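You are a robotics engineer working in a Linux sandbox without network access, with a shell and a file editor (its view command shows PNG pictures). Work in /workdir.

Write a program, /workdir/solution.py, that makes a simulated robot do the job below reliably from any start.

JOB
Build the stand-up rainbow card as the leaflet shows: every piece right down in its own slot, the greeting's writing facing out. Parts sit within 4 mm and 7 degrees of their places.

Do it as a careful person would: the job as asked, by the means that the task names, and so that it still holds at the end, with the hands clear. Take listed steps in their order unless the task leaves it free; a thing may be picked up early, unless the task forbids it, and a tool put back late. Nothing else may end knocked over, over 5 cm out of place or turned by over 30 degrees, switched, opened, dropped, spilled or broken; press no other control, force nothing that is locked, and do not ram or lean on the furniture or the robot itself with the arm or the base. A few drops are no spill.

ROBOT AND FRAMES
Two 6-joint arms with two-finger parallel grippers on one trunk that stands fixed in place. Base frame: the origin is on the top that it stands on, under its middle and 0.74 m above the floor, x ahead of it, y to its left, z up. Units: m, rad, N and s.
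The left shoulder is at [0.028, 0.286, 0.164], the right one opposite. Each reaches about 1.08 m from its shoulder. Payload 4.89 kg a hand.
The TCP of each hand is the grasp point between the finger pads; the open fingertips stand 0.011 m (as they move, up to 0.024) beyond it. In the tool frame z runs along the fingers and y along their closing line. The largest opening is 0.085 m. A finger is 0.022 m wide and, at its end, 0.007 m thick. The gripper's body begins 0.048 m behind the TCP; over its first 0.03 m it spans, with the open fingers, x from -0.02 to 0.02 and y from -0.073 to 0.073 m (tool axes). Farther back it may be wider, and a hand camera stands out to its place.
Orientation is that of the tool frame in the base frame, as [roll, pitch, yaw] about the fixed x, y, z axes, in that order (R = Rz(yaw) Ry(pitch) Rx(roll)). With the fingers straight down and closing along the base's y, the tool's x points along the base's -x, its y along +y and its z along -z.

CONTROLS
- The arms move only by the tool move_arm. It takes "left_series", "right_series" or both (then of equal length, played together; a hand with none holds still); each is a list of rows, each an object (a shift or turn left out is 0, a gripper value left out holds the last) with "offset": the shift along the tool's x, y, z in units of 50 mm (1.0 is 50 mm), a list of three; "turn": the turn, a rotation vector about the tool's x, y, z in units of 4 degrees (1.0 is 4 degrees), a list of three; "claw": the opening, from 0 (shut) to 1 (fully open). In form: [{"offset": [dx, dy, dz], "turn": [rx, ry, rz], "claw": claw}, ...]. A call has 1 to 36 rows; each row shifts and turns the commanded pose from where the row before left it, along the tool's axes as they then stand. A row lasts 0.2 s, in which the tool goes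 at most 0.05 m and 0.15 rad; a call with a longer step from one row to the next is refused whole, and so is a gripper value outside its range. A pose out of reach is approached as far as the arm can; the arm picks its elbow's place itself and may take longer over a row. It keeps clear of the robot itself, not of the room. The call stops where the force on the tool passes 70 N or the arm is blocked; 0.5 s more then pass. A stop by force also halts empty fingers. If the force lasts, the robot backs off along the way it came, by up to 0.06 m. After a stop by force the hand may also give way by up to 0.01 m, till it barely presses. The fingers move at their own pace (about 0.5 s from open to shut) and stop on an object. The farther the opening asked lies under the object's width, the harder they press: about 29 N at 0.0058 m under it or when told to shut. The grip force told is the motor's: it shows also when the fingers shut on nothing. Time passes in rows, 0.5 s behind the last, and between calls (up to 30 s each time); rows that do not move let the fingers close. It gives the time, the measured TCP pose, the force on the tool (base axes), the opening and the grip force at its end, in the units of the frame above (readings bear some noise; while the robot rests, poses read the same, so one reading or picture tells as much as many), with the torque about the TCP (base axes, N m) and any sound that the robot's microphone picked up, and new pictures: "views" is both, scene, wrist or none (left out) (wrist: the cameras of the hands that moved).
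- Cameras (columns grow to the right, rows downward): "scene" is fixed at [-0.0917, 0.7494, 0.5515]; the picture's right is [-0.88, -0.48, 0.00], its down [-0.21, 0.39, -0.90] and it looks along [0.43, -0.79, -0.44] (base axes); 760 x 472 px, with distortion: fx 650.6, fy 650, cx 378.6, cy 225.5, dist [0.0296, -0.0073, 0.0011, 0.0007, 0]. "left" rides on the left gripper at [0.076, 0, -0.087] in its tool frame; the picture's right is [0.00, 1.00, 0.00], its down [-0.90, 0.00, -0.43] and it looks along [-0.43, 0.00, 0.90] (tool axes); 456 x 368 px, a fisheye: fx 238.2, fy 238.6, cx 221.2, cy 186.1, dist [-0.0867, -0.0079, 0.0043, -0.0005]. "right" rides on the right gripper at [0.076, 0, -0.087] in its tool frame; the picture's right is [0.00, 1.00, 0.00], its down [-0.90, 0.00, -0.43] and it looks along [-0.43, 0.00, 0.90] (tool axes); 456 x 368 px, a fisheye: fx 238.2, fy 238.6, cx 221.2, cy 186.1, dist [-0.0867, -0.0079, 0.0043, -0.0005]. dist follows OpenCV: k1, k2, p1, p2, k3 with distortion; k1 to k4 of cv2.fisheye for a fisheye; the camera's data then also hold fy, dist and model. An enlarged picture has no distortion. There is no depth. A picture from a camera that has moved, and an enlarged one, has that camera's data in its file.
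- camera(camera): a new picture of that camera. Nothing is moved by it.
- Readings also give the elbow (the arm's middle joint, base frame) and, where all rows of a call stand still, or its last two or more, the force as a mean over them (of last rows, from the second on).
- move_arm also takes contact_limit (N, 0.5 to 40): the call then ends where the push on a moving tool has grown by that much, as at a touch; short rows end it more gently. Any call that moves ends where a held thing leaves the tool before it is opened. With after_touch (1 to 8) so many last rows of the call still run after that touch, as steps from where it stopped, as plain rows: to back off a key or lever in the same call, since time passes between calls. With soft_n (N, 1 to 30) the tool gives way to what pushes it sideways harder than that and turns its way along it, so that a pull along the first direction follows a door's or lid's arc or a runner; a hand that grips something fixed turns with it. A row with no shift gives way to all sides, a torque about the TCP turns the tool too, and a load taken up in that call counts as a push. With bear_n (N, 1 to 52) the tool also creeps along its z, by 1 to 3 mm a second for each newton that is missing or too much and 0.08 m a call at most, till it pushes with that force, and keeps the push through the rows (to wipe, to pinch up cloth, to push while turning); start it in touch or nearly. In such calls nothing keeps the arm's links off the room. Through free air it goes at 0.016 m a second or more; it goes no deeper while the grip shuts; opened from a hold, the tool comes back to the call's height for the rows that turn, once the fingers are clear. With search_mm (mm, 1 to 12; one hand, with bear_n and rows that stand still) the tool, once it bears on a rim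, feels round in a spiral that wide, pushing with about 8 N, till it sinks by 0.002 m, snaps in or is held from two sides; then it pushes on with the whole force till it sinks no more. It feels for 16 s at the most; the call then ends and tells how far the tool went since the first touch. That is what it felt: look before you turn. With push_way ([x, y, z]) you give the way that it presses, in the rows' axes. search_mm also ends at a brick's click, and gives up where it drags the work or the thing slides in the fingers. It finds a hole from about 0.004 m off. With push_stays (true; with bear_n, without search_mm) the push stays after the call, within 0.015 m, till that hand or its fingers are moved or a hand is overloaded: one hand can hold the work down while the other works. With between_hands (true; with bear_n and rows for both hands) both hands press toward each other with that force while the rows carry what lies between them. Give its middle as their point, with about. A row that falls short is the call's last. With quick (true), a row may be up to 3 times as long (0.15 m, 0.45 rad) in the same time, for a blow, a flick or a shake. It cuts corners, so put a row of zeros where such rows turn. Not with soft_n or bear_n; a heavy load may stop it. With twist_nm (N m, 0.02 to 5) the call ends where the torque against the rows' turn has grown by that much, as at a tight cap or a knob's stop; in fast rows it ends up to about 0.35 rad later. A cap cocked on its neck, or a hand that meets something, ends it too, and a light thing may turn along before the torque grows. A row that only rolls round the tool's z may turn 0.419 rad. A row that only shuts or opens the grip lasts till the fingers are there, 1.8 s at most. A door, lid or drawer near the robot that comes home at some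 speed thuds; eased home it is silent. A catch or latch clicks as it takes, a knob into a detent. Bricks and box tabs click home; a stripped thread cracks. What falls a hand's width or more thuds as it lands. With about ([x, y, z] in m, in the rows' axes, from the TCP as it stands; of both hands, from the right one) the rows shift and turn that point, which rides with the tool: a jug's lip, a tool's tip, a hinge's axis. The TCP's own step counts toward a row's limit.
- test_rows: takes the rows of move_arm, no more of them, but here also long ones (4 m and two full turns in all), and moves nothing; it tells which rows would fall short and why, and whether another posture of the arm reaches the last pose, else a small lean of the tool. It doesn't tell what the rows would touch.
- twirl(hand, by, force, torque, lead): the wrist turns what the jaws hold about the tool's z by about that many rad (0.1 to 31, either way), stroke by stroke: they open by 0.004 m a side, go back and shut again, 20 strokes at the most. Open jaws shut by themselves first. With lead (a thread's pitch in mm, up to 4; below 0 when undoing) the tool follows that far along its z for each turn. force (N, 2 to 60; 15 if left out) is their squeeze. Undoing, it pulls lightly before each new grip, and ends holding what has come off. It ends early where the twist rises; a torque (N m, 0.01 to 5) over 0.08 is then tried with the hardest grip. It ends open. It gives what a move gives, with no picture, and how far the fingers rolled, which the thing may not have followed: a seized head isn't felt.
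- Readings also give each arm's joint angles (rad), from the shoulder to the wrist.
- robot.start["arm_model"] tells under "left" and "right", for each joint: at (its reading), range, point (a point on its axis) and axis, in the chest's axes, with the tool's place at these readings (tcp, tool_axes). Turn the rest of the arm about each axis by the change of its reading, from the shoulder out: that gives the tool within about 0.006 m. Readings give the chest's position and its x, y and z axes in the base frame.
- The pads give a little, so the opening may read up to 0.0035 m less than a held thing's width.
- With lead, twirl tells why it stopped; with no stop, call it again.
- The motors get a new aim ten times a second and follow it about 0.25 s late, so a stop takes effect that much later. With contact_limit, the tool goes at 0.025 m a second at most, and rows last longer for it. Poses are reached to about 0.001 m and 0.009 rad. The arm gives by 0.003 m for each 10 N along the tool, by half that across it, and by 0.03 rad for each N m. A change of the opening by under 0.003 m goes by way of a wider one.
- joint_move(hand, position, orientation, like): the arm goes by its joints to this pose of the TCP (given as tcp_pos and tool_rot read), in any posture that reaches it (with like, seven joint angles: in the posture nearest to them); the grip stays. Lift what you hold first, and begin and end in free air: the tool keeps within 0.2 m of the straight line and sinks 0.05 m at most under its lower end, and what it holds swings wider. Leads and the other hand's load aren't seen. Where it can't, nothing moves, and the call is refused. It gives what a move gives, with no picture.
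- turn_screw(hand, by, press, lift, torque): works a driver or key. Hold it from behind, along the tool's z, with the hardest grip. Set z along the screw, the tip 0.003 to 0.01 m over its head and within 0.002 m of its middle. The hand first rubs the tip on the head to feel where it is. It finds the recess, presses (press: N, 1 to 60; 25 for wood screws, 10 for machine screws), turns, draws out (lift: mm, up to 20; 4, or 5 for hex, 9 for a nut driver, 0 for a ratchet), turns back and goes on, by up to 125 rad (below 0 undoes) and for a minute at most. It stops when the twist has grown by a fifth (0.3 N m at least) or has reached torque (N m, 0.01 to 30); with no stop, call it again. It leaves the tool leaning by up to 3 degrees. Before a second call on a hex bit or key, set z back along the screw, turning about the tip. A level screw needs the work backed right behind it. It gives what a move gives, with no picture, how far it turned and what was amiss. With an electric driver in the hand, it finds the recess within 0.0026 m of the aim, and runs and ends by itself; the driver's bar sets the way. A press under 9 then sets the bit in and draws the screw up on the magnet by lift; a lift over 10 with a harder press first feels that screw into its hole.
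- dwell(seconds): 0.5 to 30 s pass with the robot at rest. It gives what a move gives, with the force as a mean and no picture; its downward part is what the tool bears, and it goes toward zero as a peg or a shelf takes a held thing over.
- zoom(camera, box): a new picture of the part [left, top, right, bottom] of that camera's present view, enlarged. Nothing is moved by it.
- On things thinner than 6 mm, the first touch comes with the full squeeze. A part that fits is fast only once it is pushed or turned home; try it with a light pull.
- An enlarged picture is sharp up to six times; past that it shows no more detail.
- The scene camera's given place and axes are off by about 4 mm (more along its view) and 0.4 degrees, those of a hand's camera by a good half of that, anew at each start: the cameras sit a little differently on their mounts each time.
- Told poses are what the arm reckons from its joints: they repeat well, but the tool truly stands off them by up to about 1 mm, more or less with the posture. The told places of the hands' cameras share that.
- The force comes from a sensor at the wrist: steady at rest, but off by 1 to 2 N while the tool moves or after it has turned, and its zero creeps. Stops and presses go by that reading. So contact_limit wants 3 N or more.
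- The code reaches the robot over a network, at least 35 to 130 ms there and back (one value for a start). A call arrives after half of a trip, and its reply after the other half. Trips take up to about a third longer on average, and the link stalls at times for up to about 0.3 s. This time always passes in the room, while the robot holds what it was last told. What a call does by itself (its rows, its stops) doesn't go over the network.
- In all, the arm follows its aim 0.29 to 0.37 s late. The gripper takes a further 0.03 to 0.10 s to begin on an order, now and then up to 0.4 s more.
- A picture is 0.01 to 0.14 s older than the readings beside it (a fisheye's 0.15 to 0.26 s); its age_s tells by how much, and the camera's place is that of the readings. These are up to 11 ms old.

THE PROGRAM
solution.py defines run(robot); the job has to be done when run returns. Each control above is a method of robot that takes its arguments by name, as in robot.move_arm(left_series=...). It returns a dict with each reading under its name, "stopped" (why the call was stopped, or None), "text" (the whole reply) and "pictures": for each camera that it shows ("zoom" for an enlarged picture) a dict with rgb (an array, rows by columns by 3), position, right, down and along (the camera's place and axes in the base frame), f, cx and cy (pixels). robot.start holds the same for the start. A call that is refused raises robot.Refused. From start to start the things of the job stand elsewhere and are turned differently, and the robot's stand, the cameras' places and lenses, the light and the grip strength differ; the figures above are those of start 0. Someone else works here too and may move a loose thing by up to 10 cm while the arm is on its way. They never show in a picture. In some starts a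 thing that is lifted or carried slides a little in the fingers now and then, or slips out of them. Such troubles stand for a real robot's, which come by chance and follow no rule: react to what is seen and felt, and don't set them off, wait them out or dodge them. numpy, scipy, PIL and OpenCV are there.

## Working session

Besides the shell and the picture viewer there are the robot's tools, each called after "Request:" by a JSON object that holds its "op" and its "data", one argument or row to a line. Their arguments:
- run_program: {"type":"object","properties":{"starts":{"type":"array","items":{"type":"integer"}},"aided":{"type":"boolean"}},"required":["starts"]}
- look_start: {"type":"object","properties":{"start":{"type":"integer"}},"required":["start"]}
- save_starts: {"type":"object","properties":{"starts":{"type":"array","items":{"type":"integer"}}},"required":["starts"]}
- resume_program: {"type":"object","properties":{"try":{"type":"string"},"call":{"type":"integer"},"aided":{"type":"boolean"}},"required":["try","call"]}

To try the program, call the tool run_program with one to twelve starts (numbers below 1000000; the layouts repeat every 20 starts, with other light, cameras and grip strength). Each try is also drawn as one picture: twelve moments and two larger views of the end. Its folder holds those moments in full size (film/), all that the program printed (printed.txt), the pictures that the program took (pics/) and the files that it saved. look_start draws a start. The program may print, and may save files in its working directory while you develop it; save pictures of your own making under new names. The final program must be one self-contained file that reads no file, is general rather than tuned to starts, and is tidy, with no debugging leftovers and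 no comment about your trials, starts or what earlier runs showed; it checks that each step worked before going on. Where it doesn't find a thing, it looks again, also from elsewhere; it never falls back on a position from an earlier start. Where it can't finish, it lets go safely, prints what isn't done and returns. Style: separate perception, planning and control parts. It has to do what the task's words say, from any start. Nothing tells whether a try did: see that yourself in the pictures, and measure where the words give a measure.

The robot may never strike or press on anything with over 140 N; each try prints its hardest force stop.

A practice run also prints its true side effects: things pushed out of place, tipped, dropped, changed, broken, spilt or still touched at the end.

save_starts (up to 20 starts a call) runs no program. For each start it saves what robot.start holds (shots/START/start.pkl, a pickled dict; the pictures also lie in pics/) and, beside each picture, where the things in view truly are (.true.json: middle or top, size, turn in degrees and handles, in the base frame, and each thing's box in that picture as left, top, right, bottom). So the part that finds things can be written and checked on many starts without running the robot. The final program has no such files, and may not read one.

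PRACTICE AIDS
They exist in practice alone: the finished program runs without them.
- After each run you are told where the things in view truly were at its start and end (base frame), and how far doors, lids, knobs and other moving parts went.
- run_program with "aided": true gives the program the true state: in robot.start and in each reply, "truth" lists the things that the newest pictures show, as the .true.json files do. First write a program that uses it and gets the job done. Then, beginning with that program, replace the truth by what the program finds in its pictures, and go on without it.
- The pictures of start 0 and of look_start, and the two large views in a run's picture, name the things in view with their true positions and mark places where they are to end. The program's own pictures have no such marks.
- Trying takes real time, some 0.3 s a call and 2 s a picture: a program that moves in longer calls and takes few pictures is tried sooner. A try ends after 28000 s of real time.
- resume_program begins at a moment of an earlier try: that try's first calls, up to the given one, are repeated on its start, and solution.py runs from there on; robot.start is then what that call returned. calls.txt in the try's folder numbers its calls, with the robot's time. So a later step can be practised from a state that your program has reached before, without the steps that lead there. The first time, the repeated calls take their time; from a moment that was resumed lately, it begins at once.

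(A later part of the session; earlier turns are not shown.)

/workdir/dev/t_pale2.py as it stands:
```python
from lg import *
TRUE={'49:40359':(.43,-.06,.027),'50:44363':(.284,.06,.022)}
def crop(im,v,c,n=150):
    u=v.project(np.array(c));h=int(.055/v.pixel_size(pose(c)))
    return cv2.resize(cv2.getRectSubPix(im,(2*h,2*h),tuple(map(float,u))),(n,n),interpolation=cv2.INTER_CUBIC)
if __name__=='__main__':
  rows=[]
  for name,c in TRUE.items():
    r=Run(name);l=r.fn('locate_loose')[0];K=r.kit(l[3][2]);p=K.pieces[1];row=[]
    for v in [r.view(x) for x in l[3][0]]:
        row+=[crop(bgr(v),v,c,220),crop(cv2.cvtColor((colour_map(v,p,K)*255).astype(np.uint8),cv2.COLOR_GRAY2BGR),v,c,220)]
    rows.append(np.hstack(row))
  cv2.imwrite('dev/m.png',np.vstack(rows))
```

```bash
cd /workdir && sed -n 320,347p src/b_see.py; cat src/e_job.py
```

```text
def locate_held(view, piece, tool, hold):
    """A piece's pose in the other hand, where it may have slid, swung or be upside down; None if not seen."""
    tool = fit_fingers(view, tool)
    upside_down = hold @ turned_about((0, 0, piece.height / 2), (0, np.pi, 0))
    far = (max(2 * MM, piece.half_width / 25), MM)
    best, needed = None, 0.5
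    for guess, steps in ((hold, (MM,)), (hold, far), (upside_down, far)):
        fit, support = fit_face_on(view, piece, tool, guess, steps)
        if support > needed:
            best, needed = fit, support + 0.03
    return best


def upper_rim(view, image, piece, frame):
    """The image's values along the visible part of a piece's upper rim, if the piece has this pose."""
    points, normals = piece.rim(2 * MM)
    eye = apply(inv(frame), view.eye)
    heights = apply(frame, points)[:, 2]
    shown = (np.sum(unit(eye - points) * normals, axis=1) > 0.3) & (heights > heights.max() - 0.4 * np.ptp(heights))
    values = sample(image, view.project(apply(frame, points))[None])[0]
    return values[shown & np.isfinite(values.reshape(len(points), -1)).all(axis=1)]


def piece_support(view, piece, frame):
    """The share of a piece's upper rim that shows its colour, if the piece has this pose."""
    colours = upper_rim(view, view.without([]), piece, frame)
    wanted = hue(piece.colour)
# ======================================================================================
# The job
# ======================================================================================

ATTEMPTS = 7
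OVERVIEWS = ((0.40, 0.22), (0.48, 0.15), (0.42, 0.40))
CALIBRATION_VIEWS = ((0, 50, 220, -120), (50, -20, 110, -120), (0, 30, 110, 0),
                     (60, 0, 220, 0), (-20, -50, 220, 120), (40, 20, 110, 120))


class Builder:
    def __init__(self, robot):
        chest = np.array(robot.start["chest position"])
        self.robot = robot
        self.kit = Kit()
        self.arms = {hand: Arm(robot, hand) for hand in HANDS}
        self.models = {hand: Kinematics(robot.start["arm_model"][hand], chest) for hand in HANDS}
        self.last_hand = "right"

    def room(self, ignored=None):
        return Surroundings(self.kit, self.models, ignored)

    # ---- moving about

    def park(self, arm, spots):
        """Takes the arm to the first of these poses that it can get to. False if there is none."""
        room = self.room()
        for spot in spots:
            path = room.route(arm.hand, arm.aim, spot, arm.gap, arm.load)
            if path and not arm.objection(path):
                return arm.follow(path, rest=0)
        return False

    def withdraw(self, arm):
        return self.park(arm, self.room().parking_spots(arm.hand, [self.arms[OTHER[arm.hand]].aim], 0.03))

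    def clear_way(self, arm, goal, gap, ignored=None, onward=()):
        """A route to above the goal from which the arm can go down and onward; None if there is none.

        The other arm is parked if it is in the way.
        """
        other, room = self.arms[OTHER[arm.hand]], self.room(ignored)
        choice, spares = 0, [0.03, 0.06, 0.10]
        for _ in range(6):
            path = room.route(arm.hand, arm.aim, goal, gap, arm.load, choice=choice)
            if path is None:
                break
            whole = [*ending_at(path, goal), *onward]
            if room.arm_clearance(arm.hand, whole, [other.aim]) < spares[0]:
                spots = room.parking_spots(other.hand, whole, spares[0])
                if spots and not self.park(other, spots) and self.withdraw(arm):
                    self.park(other, spots)
                    continue
            objection = arm.objection(whole)
            if not objection:
                return path
            if "other arm" in objection and len(spares) > 1:
                del spares[0]
            else:
                choice += 1
        return None

    def travel(self, arm, goal, gap=None, ignored=None, depth=0.0):
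        """Goes to above the goal, with room to go on down to that depth under it."""
        path = self.clear_way(arm, goal, gap or arm.gap, ignored, [raised(goal, -depth)] * 2)
        if path is None:
            raise Trouble("there is no free way")
        if not arm.follow(path, gap=gap, rest=3):
            raise Trouble(f"the arm did not arrive ({arm.stopped})")

    def go_to(self, arm, goal, gap=None):
        """Goes right to the goal. False if there is none, or no way to it."""
        path = goal is not None and self.clear_way(arm, goal, gap or arm.gap)
        return bool(path) and arm.follow(ending_at(path, goal), gap=gap, rest=3)

    def meet(self, first, second):
        """Takes both arms to their places, each given as for go_to. The first comes back if it has to make way."""
        def is_there(arm, goal, _):
            return np.allclose(arm.aim, goal, atol=0.02)

        return (self.go_to(*first) and self.go_to(*second)
                and (is_there(*first) or self.go_to(*first)) and is_there(*second))

    # ---- finding things

    def find(self, arm, wide_view, board, centre, reach, slack=1.0):
        """Searches for a board and checks each likely place in an enlarged picture."""
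        known = [other for other in self.kit.boards if other is not board and other.pose is not None]
        for guesses in search_board(wide_view, board, centre, reach, known):
            view = arm.look_at([board.faces(guess) for guess in guesses], margin=0.12)
            closer = next(search_board(view, board, guesses[0][:2, 3], 0.05, known), [])
            frame = locate_board(view, board, self.kit.pieces, closer or guesses, slack)
            if frame is not None:
                board.pose = frame
                return True
        return False

    def overview(self, x, y):
        """Takes both hands high over the table, y to each side. Returns each arm's view."""
        for arm in sorted(self.arms.values(), key=lambda arm: self.models[arm.hand].side * arm.aim[1, 3]):
            model = self.models[arm.hand]
            up, spot = raised(arm.aim, 0.42 - arm.aim[2, 3]), looking_down((x, model.side * y, 0.42))
            if self.kit.leaflet is not None:
                self.go_to(arm, spot, PICK_GAP)
            else:
                arm.follow(line(arm.aim, up) + (model.sweep(up, spot) or line(up, spot)), gap=PICK_GAP, rest=3)
        return {arm: arm.look_wide() for arm in self.arms.values()}

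    def survey(self):
        """Finds the boards and the leaflet from high up, looking again from other places if need be."""
        for place in OVERVIEWS:
            views = self.overview(*place)
            for arm, view in views.items():
                cast = table_white(view)
                arm.white, view.rgb = arm.white * cast, view.rgb / np.float32(cast)
                for board in self.kit.boards:
                    if board.pose is None:
                        self.find(arm, view, board, (0.3, view.eye[1]), 0.3, slack=6)
            if all(board.pose is not None for board in self.kit.boards):
                self.kit.leaflet = locate_leaflet(views.values(), self.kit.racks)
                return
        raise Trouble("not found: " + ", ".join(board.name for board in self.kit.boards if board.pose is None))

    def sight(self, arm, board, slack=1.0):
        """Looks at a board where it was. Returns the view, or None if the board doesn't show there."""
        view = arm.look_at(board.faces(board.pose))
        frame, _ = fit_board(view, board, board.pose, self.kit.pieces, slack)
        frame, support = fit_board(view, board, frame, self.kit.pieces, slack)
        if support < 0.8:
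            nearby = locate_board(view, board, self.kit.pieces, [board.pose], slack)
            if nearby is not None:
                frame = nearby
            elif support < 0.6:
                return None
        board.pose = frame
        return view

    def find_again(self, arm, board, slack=1.0):
        """Searches for a board that has been moved, from ever higher up."""
        for height in (0.0, 0.30, 0.45):
            if height > arm.aim[2, 3]:
                arm.glide(raised(arm.aim, height - arm.aim[2, 3]), rest=3)
            if self.find(arm, arm.look_wide(), board, board.pose[:2, 3], 0.15, slack):
                return
        raise Trouble(f"the {board.name} is not seen")

    def review_boards(self, views):
        """Notes, from the arms' views high over the table, which boards have been moved."""
        for board in self.kit.boards:
            old = board.pose
            for arm in sorted(views, key=lambda arm: views[arm].pixel_size(old)):
                if self.sight(arm, board) or self.find(arm, views[arm], board, old[:2, 3], 0.15):
                    break
            if np.allclose(board.faces(old), board.faces(board.pose), atol=2 * MM):
                board.pose = old  # this one was measured from nearer

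    def come_to(self, arm, board, goal, slack=1.0, **options):
        """Travels to goal(), a pose over the board, anew if the board turns out to have moved.

        Returns the last view of the board.
        """
        for attempt in range(5):
            expected = goal()
            self.travel(arm, expected, **options)
            view = self.sight(arm, board, slack)
            if view is None:
                self.find_again(arm, board, slack)
                continue
            if arm.piece:
                arm.hold = inv(arm.tool) @ fit_edge_on(view, arm.piece, arm.tool @ arm.hold)
            if np.linalg.norm(goal()[:3, 3] - arm.aim[:3, 3]) < 5 * MM:
                return view
            above = raised(goal(), max(arm.aim[2, 3] - goal()[2, 3], 0))
            if not arm.follow(line(arm.aim, above) + line(above, goal(), 25 * MM), rest=3):
                raise Trouble(f"the arm did not get down ({arm.stopped})")
            close_view = self.sight(arm, board, slack)
            if close_view or attempt >= 2:
                return close_view or view
        raise Trouble(f"the {board.name} keeps moving")

    def calibrate(self, arm):
        """Finds how the camera sits on the hand, by looking at the base with the wrist turned."""
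        base = self.kit.base
        for _ in range(3):
            tools, sightings = [], []
            for *offset, roll in CALIBRATION_VIEWS:
                spot = self.room().viewpoint(arm.hand, base.pose[:3, 3], np.array(offset) * MM, roll * DEG)
                if spot is None:
                    continue
                direct = self.models[arm.hand].sweep(arm.aim, spot)
                if not (tools and direct and self.room().is_free(arm.hand, direct, arm.gap, margin=10 * MM)):
                    direct = ending_at(self.clear_way(arm, spot, arm.gap), spot)
                if not (direct and arm.follow(direct, rest=3)):
                    continue
                view = self.sight(arm, base, slack=20)
                if view is None:
                    self.find_again(arm, base, slack=20)
                    break
                tools.append(view.tool)
                sightings.append(inv(view.pose) @ base.pose)
            if len(tools) >= 4:
                mount, misfit = solve_mount(tools, sightings)
                if misfit < 6:
                    arm.mount, base.pose = mount, tools[-1] @ mount @ sightings[-1] if view else base.pose
                    return
        raise Trouble(f"the {arm.hand} camera's place could not be measured")

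    def measure_hold(self, arm):
        """Shows the held piece's face to the other hand's camera, to learn how it sits in the fingers."""
        watcher, side = self.arms[OTHER[arm.hand]], self.models[arm.hand].side
        for yaw in sorted((0, np.pi), key=lambda yaw: -np.cos(yaw) * arm.aim[0, 0]):
            self.travel(arm, looking_down((0.36, side * 0.08, 0.42), yaw))
            self.travel(watcher, pose((0.36, -side * 0.08, 0.44), (side * 64 * DEG, 0, 0))
                        @ looking_down((0, 0, 0), -side * np.pi / 2))
            fingers = apply(arm.tool, [(0, 0, -15 * MM)])
            view = watcher.look_at(np.vstack([*arm.piece.faces(arm.tool @ arm.hold), fingers]), margin=0.1)
            hold = locate_held(view, arm.piece, arm.tool, arm.hold)
            if hold is not None:
                arm.hold = hold
                return
        raise Trouble("its place in the fingers could not be measured")

    def views_around(self, point):
        """Enlarged pictures of a place from three sides. A board right there is measured anew."""
        views, boards = [], [board for board in self.kit.boards
                             if np.all(np.abs(apply(inv(board.pose), point)[:2]) < board.size / 2 + 0.04)]
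        for hand in sorted(HANDS, key=lambda hand: abs(np.linalg.norm(point - self.models[hand].origin) - 0.45)):
            for roll in (-120, 0, 120):
                spot = self.room().viewpoint(hand, point, (0.03, 0.11, 0.23), roll * DEG)
                if len(views) < 3 and self.go_to(self.arms[hand], spot):
                    views.append(self.arms[hand].look_at(ground_grid(point, 0.12, 0.12, point[2])))
                    boards = [board for board in boards if not self.sight(self.arms[hand], board)]
        return views

    def examine(self, piece, point):
        """The pose of a lost piece near this point, from views centred on it; None if it isn't there."""
        for _ in range(3):
            views = self.views_around(point)
            frame = locate_loose(views, piece, self.kit, point) if len(views) > 1 else None
            if frame is None:
                break
            middle = np.r_[apply(frame, piece.points)[:, :2].mean(axis=0), BOARD_HEIGHT]
            if np.linalg.norm(middle - point) < 0.08:
                return frame
            point = middle
        return None

    def find_fallen(self, piece):
        """Searches for a lost piece, from several places if need be, and notes where it is."""
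        def promise(patch):
            return min(patch[1], 1e-3) / (0.1 + np.linalg.norm(patch[0][:2] - piece.last_known[:2, 3]))

        checked = []
        for place in OVERVIEWS:
            views = self.overview(*place)
            self.review_boards(views)
            patches = [(np.r_[piece.last_known[:2, 3], BOARD_HEIGHT], 2e-4)]
            for view in views.values():
                patches += colour_patches(view, piece, self.kit)
            points = (point for point, _ in sorted(patches, key=promise, reverse=True)
                      if all(np.linalg.norm(point - old) > 0.05 for old in checked))
            for point in itertools.islice(points, 3):
                checked.append(point)
                frame = self.examine(piece, point)
                if frame is not None:
                    return piece.found(frame)
        raise Trouble("it has fallen and is not seen")

    # ---- taking a piece

    def choose_grip(self, piece, tried):
        """The best grip not yet tried, and whether it can put the piece in without the other hand."""
        room = self.room(ignored=piece)

        def untried_first(grips):
            return sorted(grips, key=lambda grip: sum(
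                grip.hand == old.hand and np.allclose(grip.on_piece, old.on_piece) for old in tried))

        for grip in untried_first(direct_grips(piece, room, self.last_hand)):
            taken, placed = piece.pose @ grip.on_piece, piece.goal.seat() @ grip.on_piece
            carry = ending_at(room.route(grip.hand, taken, placed, THICKNESS, (piece, inv(grip.on_piece))), placed)
            if carry and self.clear_way(self.arms[grip.hand], taken, PICK_GAP, piece, [taken] * 2 + carry):
                return grip, True
        for grip in untried_first(relay_grips(piece, room)):
            if self.clear_way(self.arms[grip.hand], grip.taking(piece.pose), grip.opening, piece):
                return grip, False
        raise Trouble("no hand can take it there")

    def grasp_standing(self, arm, piece, grip):
        """Pinches a piece that stands in a slot. Returns the tool's pose at which it did."""
        def pinch():
            return piece.pose @ grip.on_piece

        clear = piece.height + FINGERTIP + 12 * MM - grip.on_piece[2, 3]
        self.come_to(arm, piece.slot.board, lambda: raised(pinch(), clear), gap=PICK_GAP, ignored=piece)
        above = raised(pinch(), clear - 5 * MM)
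        if not arm.follow([arm.aim_for(tool) for tool in [above] + line(above, pinch(), 5 * MM)], limit=4):
            raise Trouble("the fingers met something")
        tool = arm.tool
        arm.grasp(grip)
        return tool

    def grasp_fallen(self, arm, piece, grip):
        """Pinches a loose piece; by its edges, with the fingertips on what it lies on."""
        by_edges = grip.width > THICKNESS
        pinch = grip.taking(piece.pose)
        if not self.go_to(arm, backed_off(pinch, LOOSE_APPROACH), grip.opening):
            raise Trouble("there is no free way")
        arrived = (arm.glide(backed_off(pinch, 6 * MM), step=4 * MM, limit=4, rest=0)
                   and arm.glide(backed_off(pinch, -8 * MM * by_edges), step=1.5 * MM, limit=4))
        if (inv(pinch) @ arm.tool)[2, 3] < -6 * MM:
            raise Trouble("the fingers met something")
        arm.grasp(grip, bearing=3 if by_edges and not arrived else None)
        return arm.tool

    def pick(self, piece, grip):
        """Takes a piece and lifts it clear. Returns the arm that holds it."""
        arm, slot, rest = self.arms[grip.hand], piece.slot, piece.pose
        self.last_hand = grip.hand
        tool = (self.grasp_standing if slot else self.grasp_fallen)(arm, piece, grip)
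        error = twist(inv(grip.taking(piece.pose)) @ tool)
        arm.piece, arm.hold = piece, inv(grip.on_piece @ pose(error[:3] * (1, 0, 1), error[3:] * (0, 1, 0)))
        droop = apply(rest, piece.points)[:, 2].min() - apply(tool @ arm.hold, piece.points)[:, 2].min()
        piece.lose(rest)
        if not arm.glide(raised(arm.aim, LIFT_OUT + max(droop, 0)), step=4 * MM, limit=8, rest=0):
            arm.glide(tool, step=2 * MM, limit=12)
            arm.release(grip.span + 6 * MM)
            piece.slot = slot
            raise Trouble("it does not come free")
        if not slot:
            arm.glide(self.room().way_out(arm.hand, arm.aim, grip.width, arm.load), step=4 * MM, limit=4, rest=0)
        return arm

    def hand_over(self, giver):
        """Passes the held piece to the other hand. False if it can't."""
        piece, taker = giver.piece, self.arms[OTHER[giver.hand]]
        giving, gap = Grip(giver.hand, inv(giver.hold), giver.gap), THICKNESS + 2 * LOOSE_PLAY
        for grip in itertools.islice(passing_grips(piece, giving, self.room()), 12):
            meeting = meeting_pose(giving, grip)
            pinch = meeting @ grip.on_piece
            waiting = backed_off(pinch, 0.14)
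            if (not self.meet((taker, waiting, gap), (giver, meeting @ giving.on_piece, None))
                    or taker.objection(line(waiting, pinch))):
                continue
            if taker.glide(backed_off(pinch, LOOSE_APPROACH)) and taker.glide(pinch, step=4 * MM, limit=4):
                with contextlib.suppress(Trouble):
                    taker.grasp(grip)
                    giver.release(giver.gap + LOOSE_PLAY)
                    taker.piece, taker.hold = piece, inv(grip.on_piece)
            empty = giver if taker.piece else taker
            empty.glide(backed_off(empty.aim, 0.14))
            if taker.piece:
                return True
        return False

    def secure(self, arm):
        """Measures the arm's hold, and changes hands as long as it is a poor one. Returns the arm that holds."""
        self.measure_hold(arm)
        for _ in range(3):
            if is_sure(arm.piece, Grip(arm.hand, inv(arm.hold)), self.room()) or not self.hand_over(arm):
                break
            arm = self.arms[OTHER[arm.hand]]
            self.measure_hold(arm)
        return arm

    # ---- putting a piece in

    def align(self, arm, target):
        """Brings the held piece's foot to the target; the arm takes small steps only from afar."""
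        for attempt in range(6):
            error = twist(inv(target) @ arm.tool @ arm.hold)
            sideways = abs(error[1]) + arm.piece.half_foot * abs(error[5])
            if max(sideways / 0.3, abs(error[0]) / 0.4, abs(error[2]) / 1.0) < MM * (1 + 0.2 * attempt):
                break
            tilt = error[3:5] * (np.abs(error[3:5]) > 0.008)
            gain = 1.0 if attempt == 0 else 0.6
            goal = target @ pose(-gain * error[:3], -gain * np.r_[tilt, error[5]]) @ inv(target) @ arm.aim
            aside = target @ pose((2 * MM, 2 * MM, 4 * MM), (0, 0, 0.02)) @ inv(target) @ goal
            if not arm.follow(line(arm.aim, aside, 5 * MM) + [aside] + line(aside, goal, 3 * MM), limit=3.5):
                return False
        return True

    def insert(self, arm, slot):
        """Lowers the held piece till it bears or the fingers run out of room. Returns the way left."""
        def remaining():
            return (inv(slot.seat()) @ arm.tool @ arm.hold)[2, 3]

        free = arm.force[2]
        stop = self.room().release_height(arm.hand, slot.seat() @ inv(arm.hold))
        ending = [(stop / MM, 2, 6, 2.5)] if stop else [(2, 2.5, 6, 2.5), (-1.5, 1, 10, 1.0), (-3, 1, 10, 1.0)]
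        for height, step, limit, bearing in [(13.5, 1.5, 4, 1.8), (10, 1, 8, 2.5)] + ending:
            arrived = arm.glide(raised(arm.aim, height * MM - remaining()), step=step * MM, limit=limit)
            if not arrived or arm.force[2] - free > bearing:
                break
        return remaining()

    def press_down(self, arm, piece):
        """Presses on a standing piece's top with the shut fingertips, and feels that it is right down."""
        top = apply(piece.pose, (0, 0, piece.height))
        corner = np.array([-11 * MM * np.clip(10 * arm.aim[2, 0], -1, 1), 0, FINGERTIP])

        def aim_at(height):
            return pose(top + (0, 0, height) - apply(arm.tool, corner)) @ arm.aim

        if not arm.glide(aim_at(SLOT_DEPTH + 3 * MM), gap=0.0, step=20 * MM, rest=3):
            raise Trouble("the hand does not get over it")
        for force in (6, 14):
            if arm.glide(aim_at(2 * MM), step=2 * MM, limit=force):
                arm.glide(aim_at(-6 * MM), step=MM, limit=force)
            down = arm.stopped and abs(apply(arm.tool, corner)[2] - top[2]) < 2 * MM
            arm.glide(aim_at(SLOT_DEPTH + 3 * MM), step=10 * MM)
            if down:
                return
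        raise Trouble("it was not felt to be right down")

    def press_again(self, piece):
        """Presses a piece that is in its slot down from straight above."""
        for grip in placing_grips(piece, self.room(ignored=piece)):
            def above():
                return raised(piece.pose @ grip.on_piece, piece.height + 0.045 - grip.on_piece[2, 3])

            arm = self.arms[grip.hand]
            if self.clear_way(arm, above(), RELEASE_GAP):
                self.come_to(arm, piece.slot.board, above, gap=RELEASE_GAP)
                return self.press_down(arm, piece)
        raise Trouble("no hand can press it down")

    def place(self, arm, slot):
        """Puts the held piece right down into the slot and lets go of it."""
        piece = arm.piece

        def hover():
            return raised(slot.seat(), LIFT_OUT + 12 * MM) @ inv(arm.hold)

        shifts = [(0, 0), (0, 0), (1, 0), (-1, 0), (0, 0.8), (0, -0.8), (2, 0), (-2, 0)]
        for tries in (2, 2, 6, 8, 8):
            self.come_to(arm, slot.board, hover, depth=LIFT_OUT + 8 * MM)
            for x, y in shifts[:tries]:
                aligned = self.align(arm, slot.seat() @ pose((x * MM, y * MM, SLOT_DEPTH + 2.5 * MM)))
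                remaining = self.insert(arm, slot) if aligned else np.inf
                if remaining < 7 * MM:
                    return self.let_go(arm, slot, remaining)
                arm.glide(raised(arm.aim, hover()[2, 3] - arm.aim[2, 3]), step=4 * MM, rest=3)
                if remaining > SLOT_DEPTH + 1.5 * MM or self.sight(arm, slot.board) is None:
                    break
            arm = self.secure(arm)
        raise Trouble("it does not go into its slot")

    def let_go(self, arm, slot, remaining):
        """Leaves the piece in the slot. Unless it was felt and is seen right down, it is pressed down."""
        piece, pinch = arm.piece, apply(inv(arm.hold), (0, 0, FINGERTIP))
        clear = piece.height + FINGERTIP + 18 * MM - inv(arm.hold)[2, 3]
        arm.release()
        piece.slot = slot
        arm.glide(raised(arm.aim, clear), step=10 * MM)
        if slot is piece.goal:
            view = self.sight(arm, slot.board)
            felt = abs(remaining) < 1.2 * MM and abs(pinch[0]) < 40 * MM
            if not (felt and view and piece_support(view, piece, piece.pose) > 0.6):
                self.press_down(arm, piece)

    def check_writing(self):
        """Looks at the banner's faces. If the writing shows at the back, the banner has to come out."""
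        banner, hands = self.kit.banner, (self.last_hand, OTHER[self.last_hand])
        for side, height, hand, yaw in itertools.product((-1, 1), (0.13, 0.21), hands, (0, np.pi)):
            arm = self.arms[hand]
            heading = np.arctan2(arm.aim[1, 0], arm.aim[0, 0]) + yaw
            spot = looking_down(apply(banner.pose, (0, side * 0.1, height)), heading)
            if self.room().headroom(hand, spot, arm.gap) < 8 * MM or not self.go_to(arm, spot):
                continue
            seen = self.sight(arm, self.kit.base)
            ink = ink_share(arm.look_at(banner.faces(banner.pose)), banner.pose) if seen else None
            if ink is None or (side < 0 and ink < 0.1):
                continue
            if side > 0 and ink > 0.1:
                banner.slot, banner.loose = None, banner.pose @ HALF_TURN
            return
        print("The banner's writing could not be made out.")

    def lay_down(self, arm):
        """Lowers the held piece onto a free part of the table and lets go of it."""
        spots = self.room().table_spots(arm.hand, arm.aim, arm.gap, arm.load)
        any(self.go_to(arm, spot) for spot in itertools.islice(spots, 5))
        lowest = apply(arm.tool @ arm.hold, arm.piece.points)[:, 2].min()
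        arm.glide(raised(arm.aim, -lowest), step=3 * MM, limit=4)
        arm.piece.lose(arm.tool @ arm.hold)
        arm.release(arm.gap + LOOSE_PLAY)
        arm.glide(raised(arm.aim, 0.06), step=10 * MM)

    # ---- the whole card

    def empty_hands(self):
        """Puts what a hand still holds back into its rack, or else on the table."""
        for arm in self.arms.values():
            with contextlib.suppress(Trouble):
                if arm.piece and arm.hold[2, 2] < -0.5:
                    self.place(arm, arm.piece.home)
            with contextlib.suppress(Trouble):
                if arm.piece:
                    self.lay_down(arm)

    def install(self, piece):
        """Gets one piece into its slot, beginning again from where it is when a step goes wrong."""
        tried = []
        for attempt in range(ATTEMPTS):
            try:
                if piece.pose is None:
                    self.find_fallen(piece)
                if piece.slot is piece.goal:
                    self.press_again(piece)
                else:
                    grip, direct = self.choose_grip(piece, tried)
                    tried.append(grip)
                    arm = self.pick(piece, grip)
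                    if not (direct or self.hand_over(arm)):
                        raise Trouble("it could not be passed to the other hand")
                    self.place(arm if direct else self.secure(self.arms[OTHER[arm.hand]]), piece.goal)
                if piece is self.kit.banner:
                    self.check_writing()
                if piece.slot is piece.goal:
                    return
            except Trouble as trouble:
                print(f"The {piece.name}: {trouble}.")
                self.empty_hands()
                if piece.pose is not None and (attempt % 2 or not piece.slot):
                    piece.lose(piece.pose)
        raise Trouble(f"the {piece.name} could not be put in")

    def inspect(self):
        """Looks at the whole card from above. Returns the pieces that don't show in their slots."""
        base, unseen = self.kit.base, list(self.kit.pieces)
        for hand, roll in itertools.product((self.last_hand, OTHER[self.last_hand]), (0, 120, -120)):
            arm, spot = self.arms[hand], self.room().viewpoint(hand, base.pose[:3, 3], (0.06, 0, 0.3), roll * DEG)
            if unseen and self.go_to(arm, spot):
                if self.sight(arm, base) is None:
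                    self.find_again(arm, base)
                view = arm.look_at(np.vstack([apply(piece.pose, piece.points) for piece in unseen]))
                unseen = [piece for piece in unseen
                          if all(piece_support(view, piece, seat) < 0.6 for seat in piece.goal.swayed_seats())]
        return unseen

    def build(self):
        to_do = list(self.kit.pieces)
        try:
            self.survey()
            for arm in self.arms.values():
                self.calibrate(arm)
            while to_do:
                self.install(to_do[0])
                del to_do[0]
            to_do = self.inspect()
            if to_do:
                raise Trouble("not all pieces show in their slots")
        except Trouble as trouble:
            print(f"Stopped: {trouble}. Not done: {', '.join(piece.name for piece in to_do)}.")
        else:
            print("The card is built.")
        if self.kit.leaflet is not None:
            for hand in (self.last_hand, OTHER[self.last_hand]):
                with contextlib.suppress(Trouble):
                    self.withdraw(self.arms[hand])


def run(robot):
    Builder(robot).build()
```

```bash
cd /workdir && cat dev/t_pale3.py dev/lg.py dev/d9.py dev/t_out.py dev/wrap.py; ls runs | tail -30
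```

```text
import os; os.environ['OMP_NUM_THREADS']=os.environ['OPENBLAS_NUM_THREADS']='1'
from t_pale2 import *
import time
def one(a):
    name,k=a;r=Run(name);l=r.fn('locate_loose')[k];K=r.kit(l[3][2]);p=[p for p in K.pieces if p.name==l[3][1][1]][0]
    V=[r.view(x) for x in l[3][0]];M=[colour_map(v,p,K) for v in V];t=time.time();S=PoseSearch(V,M,p,l[3][3]);F=S.by_edges();t=time.time()-t
    mid=apply(F,(0,0,p.height/2));c=TRUE.get(name,mid);row=[]
    for v in V:
        im=bgr(v);dots(im,v,apply(F,p.silhouette(apply(inv(F),v.eye),.004)[0]),(0,0,255));row.append(crop(im,v,c,140))
    sc=S._edge_scores(F[None,:3,:3],apply(F,S.middle)[None],.0005)[0]
    return f"{name[:2]}.{k} {(mid*1e3).round()} ny{F[2,1]:.2f} up{F[2,2]:.2f} sc{sc:.2f} sup{outline_support(V,p,F):.2f} rim{np.array([np.r_[upper_rim(v,m,p,F),0].mean() for v,m in zip(V,M)])} {t:.0f}s",np.hstack((row*2)[:3])
if __name__=='__main__':
    from multiprocessing import Pool
    o=Pool(2).map(one,[(n,k) for n in TRUE for k in range(3)]+[('43:30349',k) for k in range(11)][:int(sys.argv[1])],1)
    print(*[x[0] for x in o],sep='\n');cv2.imwrite('dev/m.png',np.vstack([np.hstack([x[1] for x in o[i:i+3]]) for i in (0,3)]))
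import glob,json,pickle,sys,os
from core import *
import core
from sheet import sheet
np.set_printoptions(suppress=True,linewidth=220,precision=2)
class Run:
    def __init__(s,name):
        a,_,b=str(name).partition(":");s.dir=glob.glob(f"runs/{int(a):03d}_start{b or chr(42)}")[0]
        s.log=pickle.load(open(s.dir+'/log.pkl','rb'))
        s.calls={l[1]:l for l in s.log if l[0]=='call'}
        files=sorted((f for f in glob.glob(s.dir+'/pics/*.png') if not os.path.basename(f).startswith('000')),key=lambda f:int(os.path.basename(f).split('_')[0]))
        ns=[n for n,l in s.calls.items() if l[2] in('zoom','camera')]
        s.files=dict(zip(ns[::-1],files[::-1]))
    def pic(s,n):
        p=json.load(open(s.files[n][:-4]+'.json'));p['rgb']=cv2.imread(s.files[n])[:,:,::-1];return p
    def view(s,rec):
        v=View(s.pic(rec[1]),rec[2],rec[3],rec[4],rec[5]);v.call=rec[1];v.held=rec[6] if len(rec)>6 else [];return v
    def fn(s,name): return [l for l in s.log if l[0]=='fn' and l[2]==name]
    def kit(s,rec):
        k=Kit()
        for p,w in zip(k.pieces,rec[1]): p.slot=w and getattr(p,w)
        for b,f in zip(k.boards,rec[2]): b.pose=f
        return k
def bgr(view,scale=1,gamma=1):
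    im=(255*(np.clip(view.rgb[:,:,::-1],0,255)/255)**(1/gamma)).astype(np.uint8)
    return np.ascontiguousarray(cv2.resize(im,None,fx=scale,fy=scale,interpolation=cv2.INTER_CUBIC))
def dots(im,view,pts,col=(255,0,255),scale=1):
    for u,v in (view.project(pts)+.5)*scale-.5:
        if 0<=u<im.shape[1]-1 and 0<=v<im.shape[0]-1: im[int(round(v)),int(round(u))]=col
def draw_board(im,view,board,frame,pieces=(),scale=1):
    dots(im,view,apply(frame,board_edges(board,apply(inv(frame),view.eye))[0]),(255,0,255),scale)
    for p in pieces:
        if p.slot and p.slot.board is board:
            for y in (-1.5e-3,1.5e-3): dots(im,view,apply(frame@pose((p.slot.x,p.slot.y+y,-SLOT_DEPTH)),p.rim(2e-3)[0]),(255,255,0),scale)
def topview(view,frame,half=(.125,.135),res=.0005,step=10,z=0):
    xs=np.arange(-half[0],half[0],res);ys=np.arange(half[1],-half[1],-res)
    X,Y=np.meshgrid(xs,ys);im=np.nan_to_num(sample(view.rgb,view.project(apply(frame,np.dstack([X,Y,0*X+z])))))
    im=np.ascontiguousarray(np.clip(im,0,255).astype(np.uint8)[:,:,::-1]);ov=im.copy()
    if step:
        for v in np.arange(-300,300,step):
            i=int(round((v/1e3-xs[0])/res));j=int(round((ys[0]-v/1e3)/res))
            cv2.line(ov,(i,0),(i,2000),(255,255,0),1);cv2.line(ov,(0,j),(2000,j),(255,255,0),1)
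        im=cv2.addWeighted(im,.85,ov,.15,0)
        for v in np.arange(-300,300,step*2):
            i=int(round((v/1e3-xs[0])/res));j=int(round((ys[0]-v/1e3)/res))
            cv2.putText(im,str(v),(i,10),0,.35,(0,255,255));cv2.putText(im,str(v),(0,j),0,.35,(0,255,255))
    return im

# practice set-up: a cloud leans on a board (048_start40359 call 77, 048_start44363 call 114)
def print(*a):
    import builtins; _say('PRINT',*a); builtins.print(*a)
def _dev(robot):
    global ATTEMPTS
    robot.start=dict(robot.start,pictures={h:robot.camera(camera=h)['pictures'][h] for h in HANDS})
    i,true=(1,(.43,-.075,.019)) if robot.start['time_s']<155 else (2,(.28,.07,.019))
    s=Builder(robot);k=s.kit;c=k.pieces[i];c.slot=None
    for p in k.pieces[:i]: p.slot=p.goal
    s.survey()
    for a in s.arms.values(): s.calibrate(a)
    c.lose(c.goal.seat());ATTEMPTS=4
    if LOOK_ONLY:
        for d in ((0,0,0),(.03,.03,0),(-.03,-.02,0)): print(s.examine(c,np.add(true,d)) is not None)
    else:
        try: s.install(c);print('ok')
        except Trouble as e: print('FAIL',e)
    raise SystemExit(1)
LOOK_ONLY=True
from lg import *
o=[]
for d in sorted(glob.glob('runs/02[3-9]_*')+glob.glob('runs/0[3-9]*')):
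    if not os.path.exists(d+'/log.pkl'): continue
    r=Run(d[5:8]+':'+d.split('start')[1])
    for l in r.fn('locate_loose'):
        if l[5] is None or l[5][2,2]>.999: continue
        K=r.kit(l[3][2]);p=[p for p in K.pieces if p.name==l[3][1][1]][0];F=l[5];z=apply(F,p.points)[:,2]*1e3
        V=[r.view(x) for x in l[3][0]];s=outline_support(V,[colour_map(v,p,K) for v in V],p,F)
        o.append((s,f"{d[6:8]} {p.name[:3]}{p.name.split()[-1][:2]} s{s:.2f} z{z.min():.1f}..{z.max():.1f}{'L' if levelled(p,F) is not F else ''}"))
print(*[x[1] for x in sorted(o)[:14]],sep=' | ')


# ---------------- development logging (not part of the final program)
import pickle as _pk, traceback as _tb, time as _tm
_LOG=[];_TXT=[];_S={'n':0,'t':0,'depth':0}
np.set_printoptions(suppress=True,linewidth=220,precision=2)
def _say(*a): _TXT.append(f"[{_S['n']} {_S['t']}] "+' '.join(str(x) for x in a))
class _Robot:
    def __init__(s,r): s._r=r; s.start=r.start; s.Refused=r.Refused
    def __getattr__(s,name):
        f=getattr(s._r,name)
        def call(**k):
            _S['n']+=1
            t0=_tm.time();s0=_S['t'];r=f(**k);_S.setdefault('real',[]).append((name,r.get('time_s',s0)-s0,_tm.time()-t0))
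            _S['t']=r.get('time_s',_S['t'])
            for p in r['pictures'].values(): p['call']=_S['n']
            _LOG.append(('call',_S['n'],name,k,{a:b for a,b in r.items() if a not in('pictures',)}))
            if name=='move_arm':
                h='left' if 'left_series' in k else 'right'
                snd=[l for l in r['text'].split('\n') if 'sound' in l or 'heard' in l or 'short' in l]
                _say('   move',h[0],len(k[h+'_series']),k.get('contact_limit',''),np.array(r[h+'_tcp_pos'])*1e3,'F',r.get(h+'_mean force',r[h+'_force']),'gap',r[h+'_finger_gap'],r[h+'_finger_force'],(r['stopped'] or '').replace('the force on the tool changed by as much as was asked; the commanded pose now lies on the row\'s line, as far along as the tool got','TOUCH'),*snd)
            if name=='test_rows' and 'fall short' in r['text']: _say('   TEST',r['text'][:200])
            return r
        return call
def _fmt(v):
    if isinstance(v,np.ndarray) and v.shape==(4,4): return str(twist(v)*1e3)
    if isinstance(v,(Piece,Board)): return v.name
    if isinstance(v,Slot): return v.board.name
    if isinstance(v,Arm): return v.hand
    if isinstance(v,Grip): return f'Grip({v.hand} x{v.on_piece[0,3]*1e3:.0f} side{np.sign(v.on_piece[0,0])} lean{-np.degrees(np.arcsin(v.on_piece[2,0])):.0f} w{v.width*1e3:.0f} z{v.on_piece[2,3]*1e3:.0f} s{v.slant:.1f})'
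    if isinstance(v,(float,np.floating)): return f'{v:.4f}'
    if isinstance(v,tuple): return '('+', '.join(_fmt(x) for x in v)+')'
    if isinstance(v,(list,View,Builder,Kit)) or callable(v): return ''
    return str(v)
def _strip(v):
    if isinstance(v,View): return ('view',v.call,v.pose,v.white_,v.tool,v.gap,v.held)
    if isinstance(v,Board): return ('board',v.name,v.pose)
    if isinstance(v,Piece): return ('piece',v.name,v.last_known)
    if isinstance(v,list) and v and isinstance(v[0],Piece): return ('pieces',[None if p.slot is None else 'home' if p.slot is p.home else 'goal' for p in v],[b.pose for b in _S['b'].kit.boards])
    if isinstance(v,Kit): return _strip(v.pieces)
    if isinstance(v,list) and v and isinstance(v[0],View): return [_strip(x) for x in v]
    if hasattr(v,'__dataclass_fields__'): return dict(v.__dict__)
    return v
def _trace(owner,name,keep=False,enter=False):
    f=getattr(owner,name,None) if owner else globals().get(name)
    if f is None: return
    def g(*a,**k):
        if enter: _say('>',name,*[_fmt(x) for x in a])
        rec=[_strip(x) for x in a] if keep else None
        t0=_tm.process_time()
        try: r=f(*a,**k)
        except Trouble as e:
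            _say('!',name,repr(e)); raise
        if keep: _LOG.append(('fn',_S['n'],name,rec,k,_strip(r)))
        if name=='fit_edge_on': _say('  edge_on',twist(inv(a[2])@r)*1e3); return r
        if name=='fit_fingers': _say('  fingers',twist(inv(a[1])@r)*1e3); return r
        if name=='fit_face_on': _say('  face_on',twist(inv(a[3])@r[0])*1e3,r[1]); return r
        if not(enter and r is None): _say(' ',name,*[_fmt(x) for x in a if isinstance(x,(Piece,Board))],'->',_fmt(r),'cpu %.1f'%(_tm.process_time()-t0))
        return r
    setattr(owner,name,g) if owner else globals().__setitem__(name,g)
_vi=View.__init__
def _vinit(s,picture,frame,white,*a,**k):
    _vi(s,picture,frame,white,*a,**k); s.call=picture.get('call',0); s.white_=white
View.__init__=_vinit
_bi=Builder.__init__
def _binit(s,r): _bi(s,r); _S['b']=s
Builder.__init__=_binit
for _n in ('locate_board','solve_mount','fit_board','fit_edge_on','fit_face_on','locate_held','ink_share','locate_loose','colour_patches'): _trace(None,_n,keep=True)
for _n in ('table_white','fit_fingers','overlap','is_sure'): _trace(None,_n)
for _n in ('survey','calibrate','choose_grip','pick','place','align','insert','measure_hold','press_down','let_go','find_again','find_fallen','hand_over','lay_down','secure','inspect','press_again','check_writing','withdraw'): _trace(Builder,_n,enter=_n not in('align','insert','choose_grip'))
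_run=run
def run(robot):
    t0=_tm.time()
    try:
        (globals().get('_dev') or _run)(_Robot(robot))
    except Exception:
        _say(_tb.format_exc()); print(_tb.format_exc()[-150:])
    finally:
        _say('real',round(_tm.time()-t0),{n:np.sum([(1,b,c) for a,b,c in _S.get('real',[]) if a==n],axis=0) for n in('move_arm','zoom','camera','test_rows')})
        open('trace.txt','w').write('\n'.join(_TXT)+'\n'); _pk.dump(_LOG,open('log.pkl','wb'))
034_start32351
034_start33352
034_start34353
035_start30349
036_start30349
037_start30349
038_start30349
039_start30349
040_start30349
041_start30349
042_start30349
043_start30349
044_start30349
045_start30349
046_start30349
047_start30349
048_start35354
048_start36355
048_start37356
048_start38357
048_start39358
048_start40359
048_start41360
048_start42361
048_start43362
048_start44363
048_start45369
048_start46371
049_start40359
050_start44363
```

```bash
cd /workdir && cat dev/t_pale2.py | head -30; grep -n leaflet src/*.py; grep -n "leaflet" runs/049_start40359/trace.txt | head
```

```text
from lg import *
TRUE={'49:40359':(.43,-.06,.027),'50:44363':(.284,.06,.022)}
def crop(im,v,c,n=150):
    u=v.project(np.array(c));h=int(.055/v.pixel_size(pose(c)))
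    return cv2.resize(cv2.getRectSubPix(im,(2*h,2*h),tuple(map(float,u))),(n,n),interpolation=cv2.INTER_CUBIC)
if __name__=='__main__':
  rows=[]
  for name,c in TRUE.items():
    r=Run(name);l=r.fn('locate_loose')[0];K=r.kit(l[3][2]);p=K.pieces[1];row=[]
    for v in [r.view(x) for x in l[3][0]]:
        row+=[crop(bgr(v),v,c,220),crop(cv2.cvtColor((colour_map(v,p,K)*255).astype(np.uint8),cv2.COLOR_GRAY2BGR),v,c,220)]
    rows.append(np.hstack(row))
  cv2.imwrite('dev/m.png',np.vstack(rows))
src/a_kit.py:215:    """The three boards, the leaflet's place, and the pieces in the order of the leaflet's steps."""
src/a_kit.py:263:        self.leaflet = None
src/b_see.py:368:def locate_leaflet(views, racks):
src/b_see.py:369:    """A frame on the leaflet's lower edge, which is the plainest pale edge on the table behind the racks."""
src/b_see.py:416:    """The middles and areas of the patches that have a piece's colour, on the table before the leaflet."""
src/b_see.py:417:    spacing, far_end = 2 * MM, kit.leaflet[0, 3]
src/c_plan.py:170:    """What an arm has to keep clear of: boards, standing pieces, the leaflet and the trunk."""
src/c_plan.py:173:        self.arms, self.boards, self.leaflet = arms, kit.boards, kit.leaflet
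src/c_plan.py:191:        """To the table, and to the leaflet, which leans back from behind the racks."""
src/c_plan.py:192:        x, _, z, radius = seen_from(self.leaflet, spheres).T
src/c_plan.py:253:        """For each point, the level distance to the nearest thing, the robot or the leaflet."""
src/c_plan.py:256:        return np.minimum(around, -apply(inv(self.leaflet), points)[:, 0])
src/e_job.py:103:            if self.kit.leaflet is not None:
src/e_job.py:110:        """Finds the boards and the leaflet from high up, looking again from other places if need be."""
src/e_job.py:120:                self.kit.leaflet = locate_leaflet(views.values(), self.kit.racks)
src/e_job.py:558:        if self.kit.leaflet is not None:
```

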